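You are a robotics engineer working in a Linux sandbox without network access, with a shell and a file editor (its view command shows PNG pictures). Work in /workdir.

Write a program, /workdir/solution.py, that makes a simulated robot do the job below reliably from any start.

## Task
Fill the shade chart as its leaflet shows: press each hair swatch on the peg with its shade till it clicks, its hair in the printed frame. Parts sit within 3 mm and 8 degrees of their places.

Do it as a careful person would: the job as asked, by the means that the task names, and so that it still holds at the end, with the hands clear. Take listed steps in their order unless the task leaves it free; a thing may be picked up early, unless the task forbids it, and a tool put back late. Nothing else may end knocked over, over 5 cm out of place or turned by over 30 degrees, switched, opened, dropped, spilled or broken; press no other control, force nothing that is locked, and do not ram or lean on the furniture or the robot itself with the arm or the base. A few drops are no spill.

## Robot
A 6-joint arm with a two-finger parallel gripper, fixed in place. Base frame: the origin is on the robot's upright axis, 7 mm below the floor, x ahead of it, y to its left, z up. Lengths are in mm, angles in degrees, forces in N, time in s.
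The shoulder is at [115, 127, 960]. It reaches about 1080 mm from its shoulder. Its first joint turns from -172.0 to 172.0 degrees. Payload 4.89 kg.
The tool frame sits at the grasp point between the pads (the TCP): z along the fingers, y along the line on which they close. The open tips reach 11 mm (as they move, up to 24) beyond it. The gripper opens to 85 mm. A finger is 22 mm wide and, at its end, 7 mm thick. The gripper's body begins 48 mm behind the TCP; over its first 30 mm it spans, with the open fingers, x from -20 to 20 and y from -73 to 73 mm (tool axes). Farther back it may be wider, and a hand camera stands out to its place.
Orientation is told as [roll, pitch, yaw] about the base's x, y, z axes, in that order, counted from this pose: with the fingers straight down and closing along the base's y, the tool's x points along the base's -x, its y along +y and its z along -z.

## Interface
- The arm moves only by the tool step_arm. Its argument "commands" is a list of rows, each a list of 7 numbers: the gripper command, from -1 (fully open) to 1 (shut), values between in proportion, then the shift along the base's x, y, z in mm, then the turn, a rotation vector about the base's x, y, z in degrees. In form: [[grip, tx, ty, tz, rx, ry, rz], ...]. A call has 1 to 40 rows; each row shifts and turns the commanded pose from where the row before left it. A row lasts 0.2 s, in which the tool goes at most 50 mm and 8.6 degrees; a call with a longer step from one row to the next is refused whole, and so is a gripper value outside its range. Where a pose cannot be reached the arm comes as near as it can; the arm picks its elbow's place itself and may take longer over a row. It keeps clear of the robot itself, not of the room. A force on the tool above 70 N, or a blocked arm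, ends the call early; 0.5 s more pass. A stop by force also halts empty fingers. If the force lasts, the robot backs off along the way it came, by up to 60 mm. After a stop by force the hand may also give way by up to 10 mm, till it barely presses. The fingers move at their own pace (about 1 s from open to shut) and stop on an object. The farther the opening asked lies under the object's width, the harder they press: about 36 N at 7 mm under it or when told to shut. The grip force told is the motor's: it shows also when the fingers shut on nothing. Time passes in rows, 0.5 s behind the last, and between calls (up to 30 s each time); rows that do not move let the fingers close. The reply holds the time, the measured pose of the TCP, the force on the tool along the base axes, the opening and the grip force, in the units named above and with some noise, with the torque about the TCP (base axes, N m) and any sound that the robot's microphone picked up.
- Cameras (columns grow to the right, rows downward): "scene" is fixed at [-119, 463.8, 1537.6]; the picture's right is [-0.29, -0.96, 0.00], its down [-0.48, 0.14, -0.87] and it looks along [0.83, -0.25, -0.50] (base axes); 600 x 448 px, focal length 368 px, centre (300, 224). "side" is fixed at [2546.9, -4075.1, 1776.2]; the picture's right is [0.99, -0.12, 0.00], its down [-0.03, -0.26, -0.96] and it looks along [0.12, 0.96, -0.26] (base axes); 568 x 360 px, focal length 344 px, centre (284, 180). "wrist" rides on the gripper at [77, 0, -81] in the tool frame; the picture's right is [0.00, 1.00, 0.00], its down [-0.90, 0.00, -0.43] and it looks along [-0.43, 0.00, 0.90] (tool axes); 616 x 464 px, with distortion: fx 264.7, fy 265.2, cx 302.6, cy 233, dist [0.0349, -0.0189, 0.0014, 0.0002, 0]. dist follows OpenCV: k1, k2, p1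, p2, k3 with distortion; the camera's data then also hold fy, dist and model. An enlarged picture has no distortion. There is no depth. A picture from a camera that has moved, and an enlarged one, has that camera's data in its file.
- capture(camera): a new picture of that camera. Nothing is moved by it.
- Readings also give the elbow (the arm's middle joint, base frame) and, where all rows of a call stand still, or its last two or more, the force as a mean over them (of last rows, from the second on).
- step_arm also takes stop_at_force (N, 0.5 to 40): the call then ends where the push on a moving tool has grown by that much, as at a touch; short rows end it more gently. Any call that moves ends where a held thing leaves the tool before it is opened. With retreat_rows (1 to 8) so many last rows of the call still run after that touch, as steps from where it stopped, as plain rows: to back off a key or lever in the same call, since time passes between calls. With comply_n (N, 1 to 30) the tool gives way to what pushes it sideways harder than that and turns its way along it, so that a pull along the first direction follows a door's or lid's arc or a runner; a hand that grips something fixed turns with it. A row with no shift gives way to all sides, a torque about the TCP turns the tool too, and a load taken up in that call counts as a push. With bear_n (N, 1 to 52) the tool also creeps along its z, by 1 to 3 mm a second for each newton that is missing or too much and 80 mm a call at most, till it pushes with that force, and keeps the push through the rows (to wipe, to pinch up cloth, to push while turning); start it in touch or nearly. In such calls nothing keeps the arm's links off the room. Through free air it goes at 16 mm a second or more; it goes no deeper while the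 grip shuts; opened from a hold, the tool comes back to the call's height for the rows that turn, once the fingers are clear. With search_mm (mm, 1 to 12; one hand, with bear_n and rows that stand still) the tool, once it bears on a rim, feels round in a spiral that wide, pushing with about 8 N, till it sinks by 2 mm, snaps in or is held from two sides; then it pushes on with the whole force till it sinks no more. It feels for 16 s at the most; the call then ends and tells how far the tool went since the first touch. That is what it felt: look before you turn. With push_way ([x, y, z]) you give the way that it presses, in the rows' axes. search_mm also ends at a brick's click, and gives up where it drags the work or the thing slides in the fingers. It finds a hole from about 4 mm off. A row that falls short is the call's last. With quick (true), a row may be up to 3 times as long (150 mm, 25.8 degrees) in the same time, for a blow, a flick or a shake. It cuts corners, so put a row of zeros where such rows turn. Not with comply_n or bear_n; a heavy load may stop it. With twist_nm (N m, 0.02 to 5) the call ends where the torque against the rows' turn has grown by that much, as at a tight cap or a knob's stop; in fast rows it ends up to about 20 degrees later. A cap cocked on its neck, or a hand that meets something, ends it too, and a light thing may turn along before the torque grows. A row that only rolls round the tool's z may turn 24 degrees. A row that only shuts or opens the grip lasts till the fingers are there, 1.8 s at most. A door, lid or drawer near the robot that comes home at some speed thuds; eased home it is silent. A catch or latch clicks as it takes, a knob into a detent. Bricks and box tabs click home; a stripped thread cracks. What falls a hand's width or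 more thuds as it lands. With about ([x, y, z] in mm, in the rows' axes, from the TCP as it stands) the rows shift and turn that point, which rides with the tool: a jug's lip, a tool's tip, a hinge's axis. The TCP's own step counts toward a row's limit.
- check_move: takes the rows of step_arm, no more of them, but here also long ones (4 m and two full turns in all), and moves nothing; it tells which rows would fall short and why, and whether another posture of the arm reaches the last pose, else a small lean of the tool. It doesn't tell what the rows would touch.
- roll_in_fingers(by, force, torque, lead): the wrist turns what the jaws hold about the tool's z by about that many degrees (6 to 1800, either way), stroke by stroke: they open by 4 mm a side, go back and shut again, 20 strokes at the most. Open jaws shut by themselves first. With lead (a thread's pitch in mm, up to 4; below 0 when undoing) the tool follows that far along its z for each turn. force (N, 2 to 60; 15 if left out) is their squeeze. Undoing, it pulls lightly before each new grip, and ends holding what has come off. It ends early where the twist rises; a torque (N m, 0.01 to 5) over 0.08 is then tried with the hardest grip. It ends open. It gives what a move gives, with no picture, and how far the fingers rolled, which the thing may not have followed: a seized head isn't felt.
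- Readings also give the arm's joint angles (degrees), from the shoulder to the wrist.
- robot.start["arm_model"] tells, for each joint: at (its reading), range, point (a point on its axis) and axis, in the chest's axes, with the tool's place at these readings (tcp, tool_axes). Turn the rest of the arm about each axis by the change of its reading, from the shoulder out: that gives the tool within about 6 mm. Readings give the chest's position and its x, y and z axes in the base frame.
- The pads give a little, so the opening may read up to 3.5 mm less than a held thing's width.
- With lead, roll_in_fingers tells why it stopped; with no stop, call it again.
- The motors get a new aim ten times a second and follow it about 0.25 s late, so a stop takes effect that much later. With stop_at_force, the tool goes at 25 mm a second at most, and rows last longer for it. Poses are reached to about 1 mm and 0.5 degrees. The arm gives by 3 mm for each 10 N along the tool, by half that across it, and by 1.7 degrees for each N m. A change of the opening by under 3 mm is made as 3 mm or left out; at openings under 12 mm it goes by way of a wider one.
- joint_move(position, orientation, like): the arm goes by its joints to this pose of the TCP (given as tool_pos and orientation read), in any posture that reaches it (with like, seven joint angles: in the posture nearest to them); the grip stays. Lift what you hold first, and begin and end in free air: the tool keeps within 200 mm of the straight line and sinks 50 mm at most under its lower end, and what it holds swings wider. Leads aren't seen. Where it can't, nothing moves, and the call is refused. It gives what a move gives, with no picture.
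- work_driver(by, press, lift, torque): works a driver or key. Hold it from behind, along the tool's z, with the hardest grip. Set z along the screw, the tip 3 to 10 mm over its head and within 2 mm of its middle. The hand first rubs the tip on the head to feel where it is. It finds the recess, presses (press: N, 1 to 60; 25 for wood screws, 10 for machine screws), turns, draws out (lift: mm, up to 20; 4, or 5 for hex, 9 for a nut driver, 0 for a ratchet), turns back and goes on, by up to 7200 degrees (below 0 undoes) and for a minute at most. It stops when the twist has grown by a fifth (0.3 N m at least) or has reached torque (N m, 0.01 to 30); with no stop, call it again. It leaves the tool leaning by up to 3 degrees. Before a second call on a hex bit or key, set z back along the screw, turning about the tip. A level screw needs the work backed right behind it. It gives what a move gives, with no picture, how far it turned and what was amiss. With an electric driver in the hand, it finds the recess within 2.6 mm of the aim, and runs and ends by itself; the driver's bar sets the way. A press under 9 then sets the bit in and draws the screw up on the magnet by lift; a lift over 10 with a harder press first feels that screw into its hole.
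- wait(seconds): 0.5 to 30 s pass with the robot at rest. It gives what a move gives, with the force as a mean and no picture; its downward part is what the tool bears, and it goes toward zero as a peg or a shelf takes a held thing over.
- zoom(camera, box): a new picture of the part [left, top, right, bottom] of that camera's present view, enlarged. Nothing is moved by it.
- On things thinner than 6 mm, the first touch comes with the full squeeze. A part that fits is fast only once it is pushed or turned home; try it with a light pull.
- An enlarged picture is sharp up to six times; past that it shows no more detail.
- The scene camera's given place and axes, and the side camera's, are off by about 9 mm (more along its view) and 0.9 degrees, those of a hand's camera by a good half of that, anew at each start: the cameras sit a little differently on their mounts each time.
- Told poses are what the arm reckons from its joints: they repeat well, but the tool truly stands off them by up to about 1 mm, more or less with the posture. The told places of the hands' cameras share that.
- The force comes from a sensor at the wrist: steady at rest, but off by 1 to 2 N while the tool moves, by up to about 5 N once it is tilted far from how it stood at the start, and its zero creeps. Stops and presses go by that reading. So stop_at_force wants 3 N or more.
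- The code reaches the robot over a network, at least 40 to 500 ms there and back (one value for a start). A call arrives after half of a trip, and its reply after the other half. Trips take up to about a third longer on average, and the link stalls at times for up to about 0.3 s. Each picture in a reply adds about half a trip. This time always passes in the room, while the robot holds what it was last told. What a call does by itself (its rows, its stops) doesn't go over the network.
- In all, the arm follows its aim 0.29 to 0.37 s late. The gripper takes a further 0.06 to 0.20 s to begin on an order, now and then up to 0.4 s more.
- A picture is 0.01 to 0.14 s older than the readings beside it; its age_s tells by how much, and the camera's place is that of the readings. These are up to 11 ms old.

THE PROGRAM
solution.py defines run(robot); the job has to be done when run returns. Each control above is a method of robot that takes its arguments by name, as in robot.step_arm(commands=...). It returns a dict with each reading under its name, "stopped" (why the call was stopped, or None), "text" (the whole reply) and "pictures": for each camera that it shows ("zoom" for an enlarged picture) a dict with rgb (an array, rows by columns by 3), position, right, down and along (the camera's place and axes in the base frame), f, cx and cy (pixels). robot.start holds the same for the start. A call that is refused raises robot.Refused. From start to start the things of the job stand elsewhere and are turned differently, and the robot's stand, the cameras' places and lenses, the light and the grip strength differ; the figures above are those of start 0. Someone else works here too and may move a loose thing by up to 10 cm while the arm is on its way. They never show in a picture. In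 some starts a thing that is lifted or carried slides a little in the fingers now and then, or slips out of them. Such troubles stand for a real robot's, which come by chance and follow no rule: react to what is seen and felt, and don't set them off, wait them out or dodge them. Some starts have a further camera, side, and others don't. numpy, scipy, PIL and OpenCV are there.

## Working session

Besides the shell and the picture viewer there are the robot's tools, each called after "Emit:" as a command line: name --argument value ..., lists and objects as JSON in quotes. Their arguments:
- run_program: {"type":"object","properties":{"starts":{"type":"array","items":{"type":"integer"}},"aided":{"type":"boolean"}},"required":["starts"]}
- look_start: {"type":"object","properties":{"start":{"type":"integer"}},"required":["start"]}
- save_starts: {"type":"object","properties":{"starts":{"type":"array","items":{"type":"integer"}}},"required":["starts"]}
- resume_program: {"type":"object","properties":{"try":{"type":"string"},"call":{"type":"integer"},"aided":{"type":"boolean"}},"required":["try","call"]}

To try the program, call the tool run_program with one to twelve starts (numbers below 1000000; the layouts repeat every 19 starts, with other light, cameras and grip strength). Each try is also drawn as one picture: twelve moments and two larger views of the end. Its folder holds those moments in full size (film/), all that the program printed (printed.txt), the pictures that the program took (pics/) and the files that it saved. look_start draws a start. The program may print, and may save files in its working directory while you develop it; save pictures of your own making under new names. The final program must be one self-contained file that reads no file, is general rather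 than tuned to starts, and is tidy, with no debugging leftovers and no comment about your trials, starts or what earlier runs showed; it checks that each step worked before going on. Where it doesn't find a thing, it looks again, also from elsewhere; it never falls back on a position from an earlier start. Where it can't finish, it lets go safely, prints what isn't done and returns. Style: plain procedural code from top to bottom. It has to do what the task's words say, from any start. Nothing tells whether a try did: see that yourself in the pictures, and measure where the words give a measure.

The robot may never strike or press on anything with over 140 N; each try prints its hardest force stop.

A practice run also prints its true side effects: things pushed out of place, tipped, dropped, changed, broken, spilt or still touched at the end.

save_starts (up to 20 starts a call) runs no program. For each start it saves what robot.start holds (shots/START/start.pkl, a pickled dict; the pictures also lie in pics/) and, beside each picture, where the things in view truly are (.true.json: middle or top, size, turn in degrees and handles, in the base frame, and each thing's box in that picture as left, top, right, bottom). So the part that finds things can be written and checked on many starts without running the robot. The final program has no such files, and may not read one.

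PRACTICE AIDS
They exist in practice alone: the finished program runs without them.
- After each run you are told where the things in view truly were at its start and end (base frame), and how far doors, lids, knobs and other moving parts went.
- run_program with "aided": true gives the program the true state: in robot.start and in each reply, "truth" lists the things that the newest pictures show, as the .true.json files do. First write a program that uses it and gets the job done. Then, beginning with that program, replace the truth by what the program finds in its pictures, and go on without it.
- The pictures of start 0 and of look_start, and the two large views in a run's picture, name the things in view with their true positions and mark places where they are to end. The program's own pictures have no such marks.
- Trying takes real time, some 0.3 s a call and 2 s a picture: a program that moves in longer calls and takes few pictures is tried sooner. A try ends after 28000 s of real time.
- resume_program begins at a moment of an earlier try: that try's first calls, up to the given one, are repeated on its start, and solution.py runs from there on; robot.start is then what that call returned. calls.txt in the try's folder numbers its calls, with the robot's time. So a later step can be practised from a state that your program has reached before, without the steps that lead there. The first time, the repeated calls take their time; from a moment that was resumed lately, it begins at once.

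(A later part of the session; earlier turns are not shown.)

View /workdir/m_end.png

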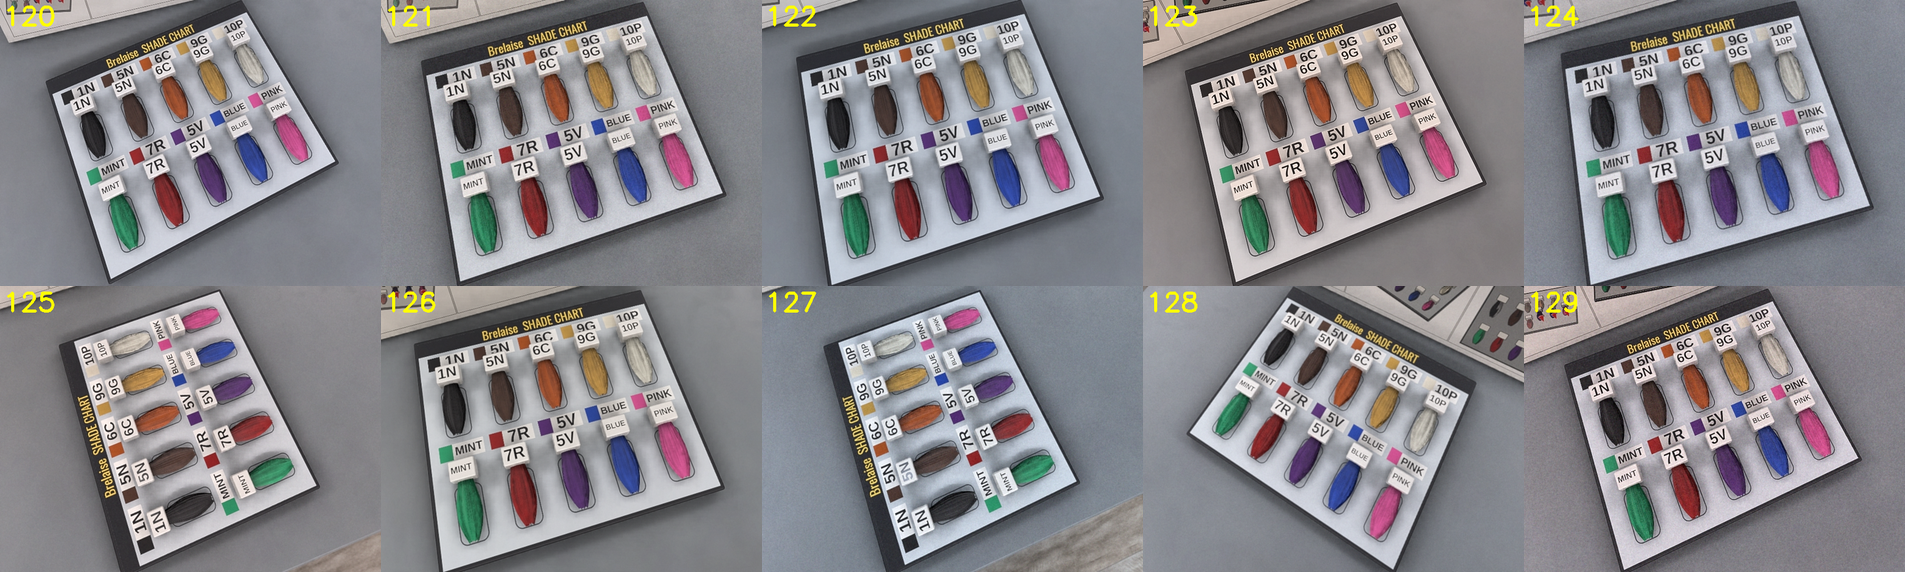

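Emit:
run_program --starts '[130,131,132,133,134,135,136,137,138]'

```text
start 130: the program ran to its end; ended at 494 s after 276 calls; force stops 0; side effects: none; picture: runs/029_start130/film.png
truly, at the start (base frame, mm): shade chart board middle [253.0, 671.0, 744.0], turned 2.0 degrees; hair swatch middle [439.0, 784.0, 742.0], turned -35.0 degrees; hair swatch middle [79.0, 763.0, 742.0], turned -174.0 degrees; hair swatch middle [483.0, 678.0, 742.0], turned 9.0 degrees; hair swatch middle [63.0, 497.0, 742.0], turned -12.0 degrees; hair swatch middle [363.0, 496.0, 742.0], turned 126.0 degrees; hair swatch middle [575.0, 787.0, 742.0], turned 123.0 degrees; hair swatch middle [5.0, 651.0, 742.0], turned 20.0 degrees; hair swatch middle [79.0, 646.0, 742.0], turned 18.0 degrees; hair swatch middle [545.0, 516.0, 742.0], turned 72.0 degrees; hair swatch middle [-12.0, 558.0, 742.0], turned -138.0 degrees
truly, at the end (base frame, mm): shade chart board middle [253.0, 671.0, 744.0], turned 2.0 degrees; hair swatch middle [152.0, 705.0, 756.0], turned 2.0 degrees; hair swatch middle [202.0, 706.0, 756.0], turned 2.0 degrees; hair swatch middle [252.0, 708.0, 756.0], turned 2.0 degrees; hair swatch middle [302.0, 709.0, 756.0], turned 2.0 degrees; hair swatch middle [352.0, 711.0, 756.0], turned 2.0 degrees; hair swatch middle [155.0, 609.0, 756.0], turned 2.0 degrees; hair swatch middle [205.0, 610.0, 756.0], turned 2.0 degrees; hair swatch middle [255.0, 612.0, 756.0], turned 1.0 degrees; hair swatch middle [305.0, 613.0, 756.0], turned 2.0 degrees; hair swatch middle [355.0, 615.0, 756.0], turned 2.0 degrees; shade chart leaflet middle [233.0, 923.0, 866.0], turned 2.0 degrees
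The grip on swatch 1N missed.
Swatch 10P slipped out of the fingers.
The chart is filled.

start 131: the program ran to its end; ended at 420 s after 257 calls; force stops 0; side effects: none; picture: runs/029_start131/film.png
truly, at the start (base frame, mm): shade chart board middle [707.0, 438.0, 760.0], turned -40.0 degrees; hair swatch middle [914.0, 387.0, 758.0], turned 124.0 degrees; hair swatch middle [463.0, 399.0, 758.0], turned 10.0 degrees; hair swatch middle [864.0, 133.0, 758.0], turned 112.0 degrees; hair swatch middle [599.0, 606.0, 758.0], turned 125.0 degrees; hair swatch middle [602.0, 307.0, 758.0], turned 146.0 degrees; hair swatch middle [1007.0, 344.0, 758.0], turned 85.0 degrees; hair swatch middle [527.0, 323.0, 758.0], turned 17.0 degrees; hair swatch middle [380.0, 453.0, 758.0], turned -91.0 degrees; hair swatch middle [859.0, 268.0, 758.0], turned 170.0 degrees; hair swatch middle [520.0, 628.0, 758.0], turned -45.0 degrees
truly, at the end (base frame, mm): shade chart board middle [707.0, 438.0, 760.0], turned -40.0 degrees; hair swatch middle [654.0, 530.0, 772.0], turned -39.0 degrees; hair swatch middle [693.0, 498.0, 772.0], turned -39.0 degrees; hair swatch middle [731.0, 467.0, 772.0], turned -40.0 degrees; hair swatch middle [769.0, 434.0, 772.0], turned -39.0 degrees; hair swatch middle [808.0, 402.0, 772.0], turned -40.0 degrees; hair swatch middle [593.0, 457.0, 772.0], turned -39.0 degrees; hair swatch middle [631.0, 425.0, 772.0], turned -40.0 degrees; hair swatch middle [669.0, 393.0, 772.0], turned -39.0 degrees; hair swatch middle [708.0, 361.0, 772.0], turned -40.0 degrees; hair swatch middle [746.0, 329.0, 772.0], turned -39.0 degrees; shade chart leaflet middle [855.0, 630.0, 882.0], turned -38.0 degrees
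Swatch 10P slipped out of the fingers.
The chart is filled.

start 132: the program ran to its end; ended at 413 s after 257 calls; force stops 0; side effects: none; picture: runs/029_start132/film.png
truly, at the start (base frame, mm): shade chart board middle [605.0, 367.0, 757.0], turned -43.0 degrees; hair swatch middle [800.0, 244.0, 755.0], turned -42.0 degrees; hair swatch middle [501.0, 504.0, 755.0], turned -33.0 degrees; hair swatch middle [504.0, 605.0, 755.0], turned 135.0 degrees; hair swatch middle [558.0, 140.0, 755.0], turned 158.0 degrees; hair swatch middle [405.0, 510.0, 755.0], turned 22.0 degrees; hair swatch middle [388.0, 289.0, 755.0], turned -161.0 degrees; hair swatch middle [891.0, 222.0, 755.0], turned 173.0 degrees; hair swatch middle [310.0, 409.0, 755.0], turned 24.0 degrees
truly, at the end (base frame, mm): shade chart board middle [605.0, 366.0, 757.0], turned -43.0 degrees; hair swatch middle [556.0, 460.0, 769.0], turned -42.0 degrees; hair swatch middle [592.0, 427.0, 769.0], turned -43.0 degrees; hair swatch middle [629.0, 393.0, 769.0], turned -43.0 degrees; hair swatch middle [667.0, 359.0, 769.0], turned -41.0 degrees; hair swatch middle [703.0, 325.0, 769.0], turned -43.0 degrees; hair swatch middle [491.0, 390.0, 769.0], turned -43.0 degrees; hair swatch middle [528.0, 356.0, 769.0], turned -42.0 degrees; hair swatch middle [565.0, 322.0, 769.0], turned -42.0 degrees; hair swatch middle [602.0, 288.0, 769.0], turned -42.0 degrees; hair swatch middle [638.0, 255.0, 769.0], turned -43.0 degrees; shade chart leaflet middle [766.0, 533.0, 879.0], turned -42.0 degrees
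Swatch MINT slipped out of the fingers.
Swatch MINT slipped out of the fingers.
The chart is filled.

start 133: the program ran to its end; ended at 497 s after 267 calls; force stops 0; side effects: none; picture: runs/029_start133/film.png
truly, at the start (base frame, mm): shade chart board middle [725.0, 352.0, 753.0], turned -40.0 degrees; hair swatch middle [528.0, 401.0, 751.0], turned -20.0 degrees; hair swatch middle [845.0, 182.0, 751.0], turned -68.0 degrees; hair swatch middle [438.0, 359.0, 751.0], turned -20.0 degrees; hair swatch middle [917.0, 101.0, 751.0], turned 109.0 degrees; hair swatch middle [606.0, 508.0, 751.0], turned -11.0 degrees; hair swatch middle [671.0, 648.0, 751.0], turned -9.0 degrees; hair swatch middle [953.0, 252.0, 751.0], turned 91.0 degrees; hair swatch middle [573.0, 597.0, 751.0], turned 89.0 degrees
truly, at the end (base frame, mm): shade chart board middle [725.0, 352.0, 753.0], turned -40.0 degrees; hair swatch middle [672.0, 445.0, 765.0], turned -40.0 degrees; hair swatch middle [710.0, 412.0, 765.0], turned -39.0 degrees; hair swatch middle [749.0, 380.0, 765.0], turned -40.0 degrees; hair swatch middle [787.0, 348.0, 765.0], turned -40.0 degrees; hair swatch middle [825.0, 316.0, 765.0], turned -40.0 degrees; hair swatch middle [610.0, 372.0, 765.0], turned -40.0 degrees; hair swatch middle [648.0, 339.0, 765.0], turned -40.0 degrees; hair swatch middle [686.0, 307.0, 765.0], turned -40.0 degrees; hair swatch middle [725.0, 275.0, 765.0], turned -41.0 degrees; hair swatch middle [763.0, 242.0, 765.0], turned -40.0 degrees; shade chart leaflet middle [901.0, 509.0, 875.0], turned -38.0 degrees
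Swatch 1N slipped out of the fingers.
The chart is filled.

start 134: the program ran to its end; ended at 458 s after 259 calls; force stops 1, the hardest at 86 N; side effects: none; picture: runs/029_start134/film.png
truly, at the start (base frame, mm): shade chart board middle [434.0, 782.0, 754.0], turned -3.0 degrees; hair swatch middle [707.0, 696.0, 751.0], turned 61.0 degrees; hair swatch middle [163.0, 886.0, 751.0], turned -45.0 degrees; hair swatch middle [557.0, 604.0, 751.0], turned 45.0 degrees; hair swatch middle [231.0, 661.0, 751.0], turned -129.0 degrees; hair swatch middle [347.0, 634.0, 751.0], turned 76.0 degrees; hair swatch middle [479.0, 579.0, 751.0], turned 172.0 degrees; hair swatch middle [152.0, 787.0, 751.0], turned 123.0 degrees; hair swatch middle [153.0, 630.0, 751.0], turned -29.0 degrees; hair swatch middle [689.0, 595.0, 751.0], turned 133.0 degrees; hair swatch middle [293.0, 574.0, 751.0], turned 59.0 degrees
truly, at the end (base frame, mm): shade chart board middle [434.0, 782.0, 754.0], turned -3.0 degrees; hair swatch middle [336.0, 824.0, 766.0], turned -4.0 degrees; hair swatch middle [386.0, 821.0, 766.0], turned -3.0 degrees; hair swatch middle [436.0, 819.0, 766.0], turned -3.0 degrees; hair swatch middle [485.0, 816.0, 766.0], turned -4.0 degrees; hair swatch middle [535.0, 813.0, 766.0], turned -3.0 degrees; hair swatch middle [331.0, 728.0, 766.0], turned -3.0 degrees; hair swatch middle [381.0, 726.0, 766.0], turned -3.0 degrees; hair swatch middle [431.0, 723.0, 766.0], turned -3.0 degrees; hair swatch middle [481.0, 720.0, 766.0], turned -3.0 degrees; hair swatch middle [531.0, 718.0, 766.0], turned -3.0 degrees; shade chart leaflet middle [438.0, 1022.0, 875.0], turned -1.0 degrees
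The grip on swatch 1N missed.
The chart is filled.

start 135: the program ran to its end; ended at 367 s after 245 calls; force stops 0; side effects: none; picture: runs/029_start135/film.png
truly, at the start (base frame, mm): shade chart board middle [331.0, 675.0, 742.0], turned 2.0 degrees; hair swatch middle [723.0, 647.0, 740.0], turned 179.0 degrees; hair swatch middle [116.0, 807.0, 740.0], turned 27.0 degrees; hair swatch middle [331.0, 491.0, 740.0], turned -72.0 degrees; hair swatch middle [101.0, 520.0, 740.0], turned -128.0 degrees; hair swatch middle [506.0, 500.0, 740.0], turned 56.0 degrees; hair swatch middle [76.0, 673.0, 740.0], turned -95.0 degrees; hair swatch middle [166.0, 606.0, 740.0], turned -4.0 degrees; hair swatch middle [631.0, 567.0, 740.0], turned 68.0 degrees; hair swatch middle [221.0, 478.0, 740.0], turned -19.0 degrees
truly, at the end (base frame, mm): shade chart board middle [331.0, 674.0, 742.0], turned 2.0 degrees; hair swatch middle [230.0, 708.0, 754.0], turned 2.0 degrees; hair swatch middle [280.0, 709.0, 754.0], turned 2.0 degrees; hair swatch middle [329.0, 711.0, 754.0], turned 2.0 degrees; hair swatch middle [379.0, 713.0, 754.0], turned 2.0 degrees; hair swatch middle [429.0, 714.0, 754.0], turned 2.0 degrees; hair swatch middle [233.0, 612.0, 754.0], turned 2.0 degrees; hair swatch middle [283.0, 613.0, 754.0], turned 2.0 degrees; hair swatch middle [333.0, 615.0, 754.0], turned 2.0 degrees; hair swatch middle [383.0, 617.0, 754.0], turned 2.0 degrees; hair swatch middle [433.0, 618.0, 754.0], turned 2.0 degrees; shade chart leaflet middle [395.0, 930.0, 864.0], turned 3.0 degrees
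The grip on swatch 5N missed.
The chart is filled.

start 136: the program ran to its end; ended at 419 s after 227 calls; force stops 0; side effects: none; picture: runs/029_start136/film.png
truly, at the start (base frame, mm): shade chart board middle [242.0, 680.0, 747.0], turned 7.0 degrees; hair swatch middle [535.0, 815.0, 744.0], turned 153.0 degrees; hair swatch middle [-32.0, 739.0, 744.0], turned -63.0 degrees; hair swatch middle [438.0, 770.0, 744.0], turned -148.0 degrees; hair swatch middle [79.0, 493.0, 744.0], turned 156.0 degrees; hair swatch middle [459.0, 631.0, 744.0], turned 124.0 degrees; hair swatch middle [557.0, 612.0, 744.0], turned 108.0 degrees; hair swatch middle [-42.0, 656.0, 744.0], turned 41.0 degrees; hair swatch middle [19.0, 594.0, 744.0], turned 100.0 degrees; hair swatch middle [380.0, 524.0, 744.0], turned 65.0 degrees; hair swatch middle [216.0, 496.0, 744.0], turned 144.0 degrees
truly, at the end (base frame, mm): shade chart board middle [242.0, 680.0, 747.0], turned 8.0 degrees; hair swatch middle [138.0, 704.0, 759.0], turned 8.0 degrees; hair swatch middle [188.0, 710.0, 759.0], turned 7.0 degrees; hair swatch middle [237.0, 717.0, 759.0], turned 8.0 degrees; hair swatch middle [287.0, 723.0, 759.0], turned 8.0 degrees; hair swatch middle [336.0, 730.0, 759.0], turned 8.0 degrees; hair swatch middle [151.0, 608.0, 759.0], turned 7.0 degrees; hair swatch middle [200.0, 615.0, 759.0], turned 7.0 degrees; hair swatch middle [250.0, 622.0, 759.0], turned 8.0 degrees; hair swatch middle [299.0, 628.0, 759.0], turned 8.0 degrees; hair swatch middle [349.0, 635.0, 759.0], turned 7.0 degrees; shade chart leaflet middle [218.0, 935.0, 868.0], turned 6.0 degrees
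The chart is filled.

start 137: the program ran to its end; ended at 396 s after 243 calls; force stops 0; side effects: none; picture: runs/029_start137/film.png
truly, at the start (base frame, mm): shade chart board middle [272.0, 767.0, 743.0], turned -5.0 degrees; hair swatch middle [557.0, 749.0, 741.0], turned -87.0 degrees; hair swatch middle [39.0, 608.0, 741.0], turned -95.0 degrees; hair swatch middle [562.0, 817.0, 741.0], turned -131.0 degrees; hair swatch middle [63.0, 756.0, 741.0], turned -101.0 degrees; hair swatch middle [599.0, 605.0, 741.0], turned -178.0 degrees; hair swatch middle [375.0, 569.0, 741.0], turned -138.0 degrees; hair swatch middle [-30.0, 770.0, 741.0], turned -5.0 degrees; hair swatch middle [-23.0, 962.0, 741.0], turned -173.0 degrees; hair swatch middle [465.0, 807.0, 741.0], turned 147.0 degrees; hair swatch middle [265.0, 590.0, 741.0], turned 118.0 degrees
truly, at the end (base frame, mm): shade chart board middle [272.0, 766.0, 743.0], turned -6.0 degrees; hair swatch middle [176.0, 812.0, 755.0], turned -6.0 degrees; hair swatch middle [225.0, 808.0, 755.0], turned -6.0 degrees; hair swatch middle [275.0, 803.0, 755.0], turned -6.0 degrees; hair swatch middle [325.0, 798.0, 755.0], turned -6.0 degrees; hair swatch middle [375.0, 793.0, 755.0], turned -6.0 degrees; hair swatch middle [166.0, 717.0, 755.0], turned -6.0 degrees; hair swatch middle [216.0, 712.0, 755.0], turned -6.0 degrees; hair swatch middle [266.0, 707.0, 755.0], turned -6.0 degrees; hair swatch middle [316.0, 702.0, 755.0], turned -5.0 degrees; hair swatch middle [366.0, 698.0, 755.0], turned -6.0 degrees; shade chart leaflet middle [256.0, 1016.0, 865.0], turned 2.0 degrees
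The chart is filled.

start 138: the program ran to its end; ended at 370 s after 226 calls; force stops 0; side effects: none; picture: runs/029_start138/film.png
truly, at the start (base frame, mm): shade chart board middle [635.0, 360.0, 751.0], turned -42.0 degrees; hair swatch middle [674.0, 133.0, 749.0], turned -53.0 degrees; hair swatch middle [452.0, 539.0, 749.0], turned 136.0 degrees; hair swatch middle [756.0, 65.0, 749.0], turned -162.0 degrees; hair swatch middle [596.0, 161.0, 749.0], turned -20.0 degrees; hair swatch middle [919.0, 235.0, 749.0], turned 152.0 degrees; hair swatch middle [741.0, 187.0, 749.0], turned -159.0 degrees; hair swatch middle [392.0, 318.0, 749.0], turned 48.0 degrees; hair swatch middle [402.0, 443.0, 749.0], turned -100.0 degrees; hair swatch middle [518.0, 218.0, 749.0], turned -6.0 degrees; hair swatch middle [547.0, 578.0, 749.0], turned -95.0 degrees
truly, at the end (base frame, mm): shade chart board middle [634.0, 359.0, 751.0], turned -42.0 degrees; hair swatch middle [585.0, 454.0, 764.0], turned -43.0 degrees; hair swatch middle [622.0, 420.0, 764.0], turned -42.0 degrees; hair swatch middle [659.0, 386.0, 764.0], turned -42.0 degrees; hair swatch middle [696.0, 353.0, 764.0], turned -42.0 degrees; hair swatch middle [732.0, 319.0, 764.0], turned -43.0 degrees; hair swatch middle [520.0, 383.0, 764.0], turned -43.0 degrees; hair swatch middle [557.0, 349.0, 764.0], turned -43.0 degrees; hair swatch middle [594.0, 316.0, 764.0], turned -43.0 degrees; hair swatch middle [631.0, 282.0, 764.0], turned -43.0 degrees; hair swatch middle [668.0, 248.0, 764.0], turned -43.0 degrees; shade chart leaflet middle [809.0, 537.0, 873.0], turned -44.0 degrees
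The chart is filled.
```

```bash
cd /workdir && sed -n 900,1341p solution.py
```

```text
            on_table = level_under(job, swatch[0]) == job.table
            if score > 0.8 and on_table and swatch_shade(close, job.board, swatch) == shade:
                job.loose[shade] = swatch
                break


def survey(job):
    """Look over the table part by part until all swatches are known."""
    for point in table_parts(job):
        missing = [shade for shade in job.shades if shade not in job.loose]
        if missing:
            go_to_see(job, point, 480)
            note_swatches(job, missing, point, 220)


def inspect(job, shade, middle, swing):
    """The pose of the swatch whose hair seems to be at a point, from a close look from two sides; or None."""
    views, pixels, headings = [], [], []
    for side in (-50, 50):
        go_to_see(job, middle, 230, swing + side, 15)
        views.append(look(job, circle(middle, 65)))
        spots = spot_hairs(views[-1], job.board, middle, 24, shade)
        if not spots:
            return None
        _, spot, angle = spots[0]
        pixels.append(project(views[-1], spot))
        headings.append(heading(2 * angle))
    middle = triangulate(views, pixels)[0]
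    if not -15 < middle[2] - job.table < 60:
        return None
    swatch, score = fit_any_pose(views, middle, bearing(sum(headings)) / 2)
    plausible = score > 0.68 and 6 < swatch[0][2] - job.table < 60
    return swatch if plausible and shade in [swatch_shade(view, job.board, swatch) for view in views] else None


def search_for(job, shade):
    """The pose of a swatch that may lie any way up, or None. Looks where it was last seen, then all over the table."""
    looks = [(job.last_seen[shade], 330, 150, swing) for swing in (0, 40, -40) if shade in job.last_seen]
    for point, distance, radius, swing in looks + [(point, 480, 220, 20) for point in table_parts(job)]:
        point = np.append(point[:2], job.table)
        go_to_see(job, point, distance, swing)
        view = look(job, circle(point, radius + 20))
        for middle, _ in likely_hairs(job, view, shade, point, radius, (0, 90, -90)):
            swatch = inspect(job, shade, np.append(middle[:2], level_under(job, middle) + 10), swing)
            if swatch:
                return swatch
    return None


# ---------------------------------------------------------------- planning

def roll_of(swatch):
    """The side that a swatch lies on most nearly: 0 is face up, 90 or -90 on its side, -180 face down."""
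    return int(wrap(90 * round(bearing([swatch[1][2, 2], -swatch[1][2, 0]]) / 90)))


def is_on_peg(job, shade, swatch):
    offset = offset_from(seat_pose(job, shade), swatch)
    return np.linalg.norm(offset[:3]) < 5 and np.linalg.norm(offset[3:]) < 8


def carried(job, tool, held):
    """The tool's pose, raised so that the swatch in it clears all that lies about."""
    return raised(tool, to_base(joined(tool, held), box_points(SWATCH_BOX)), job.table + CARRY_HEIGHT)


def can_reach(tools):
    return all(stretch < MAX_STRETCH and abs(last) < MAX_ROLL for stretch, _, last in map(arm_posture, tools))


def can_work_at(job, tool, held):
    return can_reach([tool, carried(job, tool, held)])


def can_press(job, shade, held):
    """Whether a swatch that is held so can go home on its peg, the tool near upright and the fingertips clear."""
    tool = joined(seat_pose(job, shade), inverse(held))
    clearance = to_base(tool, finger_points(24))[:, 2].min() - job.board[0][2]
    return tool[1][2, 2] < -0.94 and clearance > 2.6 and can_work_at(job, tool, held)


def room_at(job, tool, opening):
    """How much room the hand has at a pose, to shut from an opening too, as a share of what is ample."""
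    fingers = to_base(tool, np.vstack([finger_points(opening), finger_points(26 if opening > 26 else 20)]))
    room = min(loose_gap(job, fingers) / 3, leaflet_gaps(job, fingers).min() / 10, 1.0)
    if room <= 0:
        return room
    hand = hand_points(tool)
    return min(room, (loose_gap(job, hand) - 3) / 10, (leaflet_gaps(job, hand).min() - 3) / 20,
               (hand[:, 2].min() - job.table - 3) / 15)


def grasp_style(pitch=0, roll=0, spin=0, rise=0, along=0, opening=WORK_OPENING):
    """A way to take a swatch: the tool's angles, how far above and beyond the block's middle, and the opening."""
    return SimpleNamespace(pitch=pitch, roll=roll, spin=spin, rise=rise, along=along, opening=opening)


def grasp_styles(on_side):
    """All ways to take a swatch, each with a cost for how awkward it is; the plainest first."""
    if on_side:
        places = (10, 0), (14, 0), (10, 10), (10, -10), (0, -34)
        holds = [(spin, *place, 18) for spin in (0, 8, -8, 180) for place in places]
    else:
        places = (1.5, 0), (4.5, 0), (8, 0), (10.5, 0), (1.5, 10), (1.5, -10), (8, 10), (8, -10), (0, -34)
        holds = [(spin, *place, 24) for spin in (0, 8, -8, 180) for place in places]
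        holds += [(90, 10.5, 0, 18), (-90, 10.5, 0, 18)]
    styles = []
    for pitch, roll, (spin, rise, along, width), play in product(PITCHES, range(-30, 31, 5), holds, (12, 6)):
        lean = abs(pitch) + 1.5 * abs(roll)
        if lean <= 40 or (rise, along) == holds[0][1:3]:
            cost = lean + min(abs(spin), 9) + 12 - play + rise + abs(along) + rise * abs(along) / 8
            styles.append((cost, grasp_style(pitch, roll, spin, rise, along, width + play)))
    return sorted(styles, key=lambda entry: entry[0])


def grasp_pose(job, swatch, style):
    """The tool's pose for taking a swatch, the swatch's pose in the shut hand, and how far the shutting turns it."""
    across = swatch[1] @ turn([0, -roll_of(swatch), 0])[:, 0]
    angles = bearing(across) + 90 + style.spin, style.roll, -style.pitch
    axes = Rotation.from_euler("ZXY", angles, degrees=True).as_matrix() @ FINGERS_DOWN
    tool = to_base(swatch, [0, style.along, 0]) - (GRASP_DEPTH + style.rise) * axes[:, 2], axes
    tool = raised(tool, to_base(tool, finger_points(style.opening)), level_under(job, tool[0]) + TIP_CLEARANCE)
    position, own = joined(inverse(tool), swatch)
    gripped = own[:, np.abs(own[1]).argmax()]
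    squaring = np.degrees(np.cross(gripped, [0, np.sign(gripped[1]), 0]))
    return tool, (position * (1, 0, 1), turn(squaring) @ own), np.linalg.norm(squaring)


def choose_grasp(job, shade, swatch, failed):
    """The best way to take a swatch, or None. With a direct grasp it can also be pressed on its peg."""
    least, best = np.inf, None
    for cost, style in grasp_styles(abs(roll_of(swatch)) == 90):
        if cost >= least:
            break
        tool, held, skew = grasp_pose(job, swatch, style)
        if skew > 21 or not can_work_at(job, tool, held):
            continue
        square = style.roll == style.along == 0 and abs(style.spin) < 90 and abs(swatch[1][2, 0]) < 0.1
        style.direct = square and style.rise < 10 and can_press(job, shade, held)
        cost += skew + 25 * (not style.direct) + 15 * failed.count((abs(style.spin) == 90, style.along))
        if cost < least:
            room = min(room_at(job, tool, style.opening),
                       swatch_gap(swatch, to_base(tool, finger_points(style.opening))) / 3)
            if room > 0.1 and cost + 50 * (1 - room) < least:
                least, best = cost + 50 * (1 - room), style
    return best


def turning_arc(job, swatch):
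    """The tool's poses for a quarter turn of a swatch about its block's width, starting over the hair."""
    return [grasp_pose(job, swatch, grasp_style(pitch, rise=10))[0] for pitch in np.linspace(38, -52, 16)]


def turning_room(job, swatch):
    ends = turning_arc(job, swatch)[::5]
    return min(room_at(job, tool, WORK_OPENING) for tool in ends) if can_reach(ends) else 0.0


def table_spots(job):
    """Points of the table that lie between the chart and the swatches, and so safely within its edges."""
    middles = [to_base(swatch, SWATCH_BOX.mean(axis=0)) for swatch in job.loose.values()]
    hull = cv2.convexHull(np.float32([*middles, *to_base(job.board, box_points(BOARD_BOX))])[:, :2].copy())
    points = to_base(job.board, grid(*[np.arange(-400.0, 401.0, 25.0)] * 2, -BOARD_THICKNESS)).reshape(-1, 3)
    return [point for point in points if cv2.pointPolygonTest(hull, point[:2], True) > -10]


def rest_room(job, spot, angle, face_down):
    """How much room there is to work on a swatch that lies on a spot of the table."""
    flat = resting_pose(spot, angle, 0, job.table)
    room = (loose_gap(job, to_base(flat, box_points(SWATCH_BOX, 12))) - 8) / 22
    if room <= 0:
        return room
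    if face_down:
        return min(room, *(turning_room(job, shifted(flat, out * outward(spot))) for out in (0, 20)))
    tool, held, _ = grasp_pose(job, flat, grasp_style())
    return min(room, room_at(job, tool, WORK_OPENING)) * can_work_at(job, shifted(tool, 20 * outward(spot)), held)


def choose_rest(job, roll, opening):
    """The tool's pose for laying the held swatch, so rolled, on a free and handy spot of the table; or None."""
    options = []
    free = [spot for spot in job.spots if loose_gap(job, spot[None]) > 20]
    for rest, swing in product(free, range(-180, 180, 20)):
        angle = bearing(outward(rest)) + swing
        spot = rest - 20 * heading(angle)
        tool = joined(resting_pose(spot, angle, roll, job.table + 0.5), inverse(job.held))
        tool = raised(tool, to_base(tool, finger_points(opening)), job.table + 1.5)
        overhang = np.linalg.norm((hand_points(tool) - job.board[0])[:, :2], axis=1).max()
        options.append((overhang + 0.5 * np.linalg.norm(spot - job.reading["tool_pos"]), tool, spot, angle))
    least, best = np.inf, None
    for cost, tool, spot, angle in sorted(options, key=lambda option: option[0]):
        if cost < least and can_work_at(job, tool, job.held):
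            room = min(room_at(job, tool, opening), rest_room(job, spot, angle, abs(roll) == 180))
            if room > 0 and cost + 400 * (1 - room) < least:
                least, best = cost + 400 * (1 - room), tool
    return best


# ---------------------------------------------------------------- handling

def is_holding(job):
    return job.opening == 0 and 7.0 < job.reading["width"] < 30.0


def let_go(job):
    """Open the fingers a little and draw them away."""
    if is_holding(job):
        set_opening(job, round(job.reading["width"]) + RELEASE_PLAY)
    job.held = None
    move(job, within_reach(nudged(tool_pose(job), [0, 0, -30, 0, 0, 0])), 10)
    job.opening = WORK_OPENING
    move(job, within_reach(shifted(tool_pose(job), UP * 35)))


def lift(job):
    return is_holding(job) and move(job, carried(job, tool_pose(job), job.held), 15) and is_holding(job)


def hover_over(job, shade, swatch, style):
    """Go close above a swatch and look at it once more. Returns its pose, or None if it is not there."""
    job.opening = style.opening
    tool = grasp_pose(job, swatch, style)[0]
    behind = min(to_local(tool, to_base(swatch, box_points(SWATCH_BOX)))[:, 0].min() + 15, 0)
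    hover = nudged(tool, [behind, 0, -65, 0, 0, 0])
    if not travel(job, within_reach(raised(hover, to_base(hover, finger_points(style.opening)), job.table + 60))):
        return None
    view = look_at(job, swatch)
    swatch, score = fit_level(view, swatch)
    return swatch if score > 0.6 and swatch_shade(view, job.board, swatch) == shade else None


def grip_at(job, tool):
    """Feel forward to a pose and shut the fingers. Returns whether they hold something."""
    if move(job, tool, 2.5, stop_at_force=6):
        set_opening(job, 0)
    return is_holding(job)


def take(job, swatch, style):
    tool, held, _ = grasp_pose(job, swatch, style)
    if not (move(job, within_reach(nudged(tool, [0, 0, -32, 0, 0, 0])), 20) and grip_at(job, tool)):
        return False
    job.held = shifted(held, to_local(tool_pose(job), tool[0]) * (1, 0, 1))
    return True


def lower_here(job):
    """Bring the held swatch straight down until it touches."""
    tool = tool_pose(job)
    move(job, shifted(tool, UP * (job.table + 20 - tool[0][2])), 3, stop_at_force=4)


def put_aside(job, roll):
    """Bring the held swatch down on a free spot. One that lay on its side is tilted so that it will tip face up."""
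    for lean in (roll * 42 / 90, roll) if abs(roll) == 90 else (roll,):
        tool = choose_rest(job, lean, round(job.reading["width"]) + RELEASE_PLAY)
        if tool:
            if travel(job, carried(job, tool, job.held)) and move(job, shifted(tool, 8 * UP), 5, stop_at_force=4):
                move(job, tool, 2, stop_at_force=4)
            return
    lower_here(job)


def turn_over(job, swatch):
    """Turn a swatch that lies face down: first on to the back of its block, then, with a new grip, face up."""
    arc = turning_arc(job, swatch)
    upright = swatch_pose(swatch[0], bearing(swatch[1][:, 1]), -90, 180)[1]
    standing = np.append(swatch[0][:2], job.table + BLOCK_HALF[1]), upright
    move(job, nudged(arc[0], [0, 0, -32, 0, 0, 0]), 20)
    for stroke in range(2):
        if not (grip_at(job, arc[0]) and follow(job, [tool_pose(job)] + [shifted(pose, 8 * UP) for pose in arc])):
            return
        move(job, shifted(arc[-1], -2 * UP), 1, stop_at_force=4)
        set_opening(job, WORK_OPENING)
        if stroke == 0:
            if fit_level(look_at(job, standing), standing)[1] < 0.55:
                return
            follow(job, [tool_pose(job)] + [nudged(pose, [0, 0, -8, 0, 0, 0]) for pose in arc[::-1]])


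def check_hold(job):
    """Measure how the swatch now sits in the fingers. Returns whether it is still square enough to press on."""
    tool = tool_pose(job)
    taken = joined(tool, job.held)
    view = look_at(job, taken)
    swatch, _ = fit_swatch([view], taken, np.diag([1, 3, 0.3, 0.1, 30, 30]))
    if outline_shares([view], swatch)[1] < 0.55:
        return False
    job.held = joined(inverse(tool), swatch)
    return abs(offset_from(taken, swatch)[3]) < 8


def bring_to_peg(job, shade):
    """Carry the held swatch to just above its peg. Returns whether it got there."""
    for _ in range(2):
        seat = seat_pose(job, shade)
        if not (travel(job, carried(job, joined(seat, inverse(job.held)), job.held)) and check_hold(job)):
            return False
        if track_board(job, look(job, to_base(seat, [[-120, -65, -9], [120, -65, -9], [0, -10, -9]])), job.board):
            axes = tool_pose(job)[1]
            axes = turn(UP * wrap(bearing(job.board[1][:, 0]) - bearing(axes @ job.held[1][:, 0]))) @ axes
            above = to_base(seat_pose(job, shade), AIM_FROM_SEAT) - axes @ job.held[0]
            move(job, (above, axes), 5, stop_at_force=5)
            return is_holding(job) and np.linalg.norm(job.reading["tool_pos"] - above) < 6
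        if not locate_board(job):
            break
    return False


def height_over_seat(job, shade):
    return joined(tool_pose(job), job.held)[0][2] - seat_pose(job, shade)[0][2]


def push_down(job, depth, force):
    """Go slowly down until the push has grown to a force; the arm then eases off by itself."""
    if move(job, shifted(tool_pose(job), -depth * UP), 2, stop_at_force=force):
        move(job, shifted(tool_pose(job), UP * max(job.reading["contact_force"][2], 0) * ARM_GIVE), 2)


def load_on_hand(job):
    send(job, np.zeros((3, 6)))
    return -job.reading["contact_force"][2]


def press_home(job, shade):
    """Press the held swatch down on its peg. Returns whether it clicked, or else withstands a light pull."""
    job.clicked = False
    free_load = load_on_hand(job)
    push_down(job, height_over_seat(job, shade) + 8, 9)
    if is_holding(job) and not job.clicked and height_over_seat(job, shade) > 3.5:
        send(job, np.zeros((8, 6)), bear_n=15, search_mm=4, push_way=[0, 0, -1])
    for force in (28, 40):
        if is_holding(job) and height_over_seat(job, shade) < 5.5:
            push_down(job, 28, force)
        if job.clicked:
            return True
    move(job, shifted(tool_pose(job), 3 * UP), 1.5)
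    fast = load_on_hand(job) - free_load > 3.5
    if fast:
        push_down(job, 28, 28)
    return fast


def handle(job, shade, swatch, style):
    """Press the gripped swatch on its peg if the grasp allows it, and else lay it where it can be taken better."""
    if style.direct and lift(job) and bring_to_peg(job, shade) and press_home(job, shade):
        job.pressed.add(shade)
    elif lift(job):
        put_aside(job, roll_of(swatch))
    if not is_holding(job):
        print(f"Swatch {shade} slipped out of the fingers.")


def shows_seated(job, shade):
    """Whether a picture shows the swatch of a shade on its peg, with its hair in the frame."""
    view = look_at(job, seat_pose(job, shade))
    swatch, score = fit_level(view, seat_pose(job, shade))
    return score > 0.6 and is_on_peg(job, shade, swatch) and swatch_shade(view, job.board, swatch) == shade


# ---------------------------------------------------------------- the job

def fill_place(job, shade):
    """Get one swatch on its peg. Returns whether it is seen to sit there."""
    failed = []
    for tries_left in range(12, -1, -1):
        swatch = job.loose.pop(shade, None) or search_for(job, shade)
        if not swatch:
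            break
        job.last_seen[shade] = swatch[0]
        if shade in job.pressed and locate_board(job) and is_on_peg(job, shade, swatch):
            return True
        job.pressed.discard(shade)
        turning = roll_of(swatch) == -180 and turning_room(job, swatch) > 0 and swatch[0][2] < job.table + 14
        style = grasp_style(38, rise=10) if turning else choose_grasp(job, shade, swatch, failed)
        if not (style and tries_left):
            job.loose[shade] = swatch
            break
        swatch = hover_over(job, shade, swatch, style)
        if not swatch:
            continue
        if turning:
            turn_over(job, swatch)
            let_go(job)
        elif take(job, swatch, style):
            failed.clear()
            handle(job, shade, swatch, style)
            job.last_seen[shade] = joined(tool_pose(job), job.held)[0]
            let_go(job)
        else:
            print(f"The grip on swatch {shade} missed.")
            failed.append((abs(style.spin) == 90, style.along))
            let_go(job)
            go_to_see(job, swatch[0], 330)
            note_swatches(job, list(job.loose), swatch[0], 100)
        if shade in job.pressed and shows_seated(job, shade):
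            return True
    return False


def fill_places(job):
    for shade in job.shades:
        if shade not in job.seated and fill_place(job, shade):
            job.seated.add(shade)


def check_chart(job):
    """Look at all the places once more. Returns whether each has its swatch."""
    locate_board(job)
    go_to_see(job, job.board[0], 300)
    job.seated = {shade for shade in job.seated if shows_seated(job, shade)}
    return len(job.seated) == len(job.shades)


def fill_chart(job):
    """Fill the places in the leaflet's order, then go over what is still amiss."""
    fill_places(job)
    for _ in range(2):
        if check_chart(job):
            return
        fill_places(job)


def run(robot):
    job = SimpleNamespace(robot=robot, reading=robot.start, mount=np.zeros(6), opening=WORK_OPENING, table=740.0,
                          leaflet=None, held=None, clicked=False, loose={}, last_seen={}, pressed=set(), seated=set())
    job.camera = joined(inverse(tool_pose(job)), make_view(robot.start["pictures"]["wrist"], job.mount).told)
    try:
        if any(find_board(job) and calibrate(job) for _ in range(3)):
            find_leaflet(job)
            survey(job)
            job.spots = table_spots(job)
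            fill_chart(job)
        else:
            print("The chart was not found.")
    except robot.Refused as refusal:
        print("A call was refused:", refusal)
        if is_holding(job):
            lower_here(job)
        let_go(job)
    missing = [shade for shade in CHIP_COLOURS if shade not in job.seated]
    print("Not done: " + ", ".join(missing) if missing else "The chart is filled.")
```

```bash
cd /workdir && head -c 1500 runs/029_start134/calls.txt; echo; grep -n -i -E "force|stop" runs/029_start134/calls.txt | head -20; cat calls.sh; cat src/z_debug.py
```

```text
1 1.2 s step_arm
2 3.7 s step_arm
3 4.0 s zoom
4 7.0 s step_arm
5 7.1 s zoom
6 10.9 s step_arm
7 11.2 s zoom
8 13.4 s step_arm
9 13.6 s zoom
10 16.4 s step_arm
11 16.6 s zoom
12 19.8 s step_arm
13 20.0 s zoom
14 22.2 s step_arm
15 22.4 s zoom
16 26.0 s step_arm
17 26.2 s zoom
18 28.0 s step_arm
19 28.2 s zoom
20 30.9 s step_arm
21 31.1 s zoom
22 33.7 s zoom
23 40.0 s step_arm
24 40.2 s zoom
25 43.1 s zoom
26 45.4 s zoom
27 47.0 s zoom
28 48.3 s zoom
29 49.8 s zoom
30 52.4 s step_arm
31 52.7 s zoom
32 55.5 s zoom
33 56.1 s zoom
34 57.6 s zoom
35 60.7 s step_arm
36 60.9 s zoom
37 63.5 s zoom
38 64.7 s zoom
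39 65.8 s zoom
40 71.0 s step_arm
41 71.2 s zoom
42 72.5 s step_arm
43 76.0 s step_arm
44 77.4 s step_arm
45 79.1 s step_arm
46 81.2 s step_arm
47 83.6 s step_arm
48 85.5 s step_arm
49 86.9 s step_arm
50 88.6 s step_arm
51 90.3 s step_arm
52 94.7 s step_arm
53 94.9 s zoom
54 103.5 s step_arm
55 103.7 s zoom
56 107.7 s step_arm
57 107.9 s zoom
58 112.8 s step_arm
59 113.0 s zoom
60 114.3 s step_arm
61 118.0 s step_arm
62 119.7 s step_arm
63 121.3 s step_arm
64 123.0 s step_arm
65 127.2 s step_arm
66 127.5 s zoom
67 128.9 s zoom
68 129.8 s zoom
69 131.2 s step_arm
70 131.4 s zoom
71 139.8 s step_arm
72 140.0 s zoom
73 144.0 s step_arm
74 144.2 s zoom
75 149.2 s step_arm
76 149.4 s zoom
77 150.8 s step_arm
78 154.2 s step_arm
79 155.6 s step_arm
80 157.3 s step_arm
81 160.7 s step_arm
82 160.9 s zoom
83 161.3 s zoom
84 163.3 s step_arm
85 164.7 s step_arm
86 166.8 s step_arm
87 
#!/bin/bash
cd /workdir
for d in runs/$1*; do echo -n "$(grep -c 'heard: snap' $d/out.txt)/$(grep -c 'first touch' $d/out.txt) "; done; echo
grep -h "\* call" runs/$1*/out.txt | grep -oE "\['.*\]$|\[\".*\]$" | sed -E 's/-?[0-9.]+/N/g' | sort | uniq -c | sort -rn | cut -c1-150
grep -h PUSH runs/$1*/out.txt | python3 -c "
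import sys,re,numpy as np
A=np.array([[float(x) for x in re.findall(r'-?\d+\.?\d*',l)[:5]]+['None' in l] for l in sys.stdin])
for f in np.unique(A[:,0]): B=A[A[:,0]==f]; print('push',f,len(B),'unstopped',B[:,5].sum(),'dz',np.percentile(B[:,1],[0,50,100]),'Fz',np.percentile(B[:,4],[0,50,100]))"


# ---- development log
import pickle, time, sys, traceback
_log = {"views": [], "ev": []}
_out = None
_job = [None]
def _p(*a): print(*a, file=_out, flush=True)
def _tpose(s):
    R = turn(UP * s['yaw']) @ turn([s['tilt'], 0, 0]); return np.array(s['centre']) + R[:, 1] * 25.5, R
_push = push_down
def push_down(job, depth, force):
    z = job.reading['tool_pos'][2]; _push(job, depth, force); _p('    PUSH', force, round(job.reading['tool_pos'][2] - z, 1), job.reading['contact_force'], str(job.reading['stopped'])[:30])
def _near(job, p):
    T = [t for t in job.reading.get('truth') or [] if t['name'] == 'hair swatch']
    return min(T, key=lambda t: np.linalg.norm(t['centre'] - p)) if T else None
def _fmt(x):
    if isinstance(x, tuple) and len(x) == 2 and isinstance(x[1], np.ndarray) and x[1].shape == (3, 3):
        return f"<{np.round(x[0],1)} y{bearing(x[1][:,1]):.1f} up{np.round(x[1][2],2)}>"
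    if isinstance(x, tuple): return '(' + ', '.join(_fmt(y) for y in x) + ')'
    if isinstance(x, SimpleNamespace): return 'view%d' % x.n if hasattr(x, 'rgb') else ('' if hasattr(x, 'robot') else str({k: (round(float(v), 1)) for k, v in vars(x).items() if np.isscalar(v)}))
    if isinstance(x, float): return f"{x:.2f}"
    if isinstance(x, list) and x and isinstance(x[0], SimpleNamespace): return str([_fmt(y) for y in x])
    return str(x)[:70].replace('\n', '')
_stack = []
def _wrap(name, quiet=()):
    f = globals()[name]
    def g(*a, **k):
        t = time.process_time(); _stack.append(name)
        try: r = f(*a, **k)
        finally: _stack.pop()
        if not (_stack and _stack[-1] in quiet):
            _p('  ' * len(_stack) + name, *[_fmt(x) for x in a], '->', _fmt(r), f"[{time.process_time()-t:.1f}s]")
            _log['ev'].append((name, tuple(_stack), len(_log['views']) - 1, [x for x in a if isinstance(x, (tuple, str, np.ndarray, float, int))], r))
        return r
    globals()[name] = g
for _n in "find_board calibrate solve_mount read_shades find_leaflet fit_leaflet survey choose_grasp choose_rest hover_over take lift put_aside track_board bring_to_peg press_home fill_place shows_seated inspect check_hold locate_board note_swatches search_for fit_any_pose turn_over drag_free".split():
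    if _n in globals(): _wrap(_n, ('choose_rest',))
_wrap('fit_resting'); _wrap('fit_level', ('fit_resting',)); _wrap('swatch_shade')
_look = look
def look(job, points=None):
    v = _look(job, points); v.n = len(_log['views']); _job[0] = job
    _log['views'].append(SimpleNamespace(**{**vars(v), 'rgb': v.rgb.astype('u1'), 'tool': tool_pose(job), 'held': job.held, 'board': getattr(job, 'board', None), 'where': tuple(_stack), 'truth': _truth[0]}))
    return v
_send = send
def send(job, steps, **o):
    r = _send(job, steps, **o); st = job.reading
    ex = [l for l in st['text'].split('\n') if l.split(':')[0] not in ('time_s','tool_pos','orientation','contact_force','wrist_torque','width','gripper_force','joint angles','elbow','chest position','chest axes',"joints allow a turn about the tool's z of",'mean force')]
    if ex or not r: _p('  ' * len(_stack) + '* call', _calls[0], st['time_s'], st['tool_pos'], st['orientation'], st['contact_force'], st['width'], st['gripper_force'], ex)
    return r
_truth = [None]; _calls = [0]
class _Proxy:
    def __init__(s, r): s.r = r; s.start = r.start; s.Refused = r.Refused
    def __getattr__(s, n):
        def f(**k):
            _calls[0] += 1; r = getattr(s.r, n)(**k); _truth[0] = r.pop('truth', None); return r
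        return f
_run = run
def run(robot):
    global _out
    _out = open('out.txt', 'w'); np.set_printoptions(precision=2, suppress=True, linewidth=170)
    try: _run(_Proxy(robot))
    except Exception: print(traceback.format_exc()[-700:])
    if _job[0]: _log['job'] = {k: v for k, v in vars(_job[0]).items() if k not in ('robot', 'reading')}
    for v in _log['views']: v.rgb = cv2.imencode('.png', v.rgb)[1]
    pickle.dump(_log, open('log.pkl', 'wb'))
```

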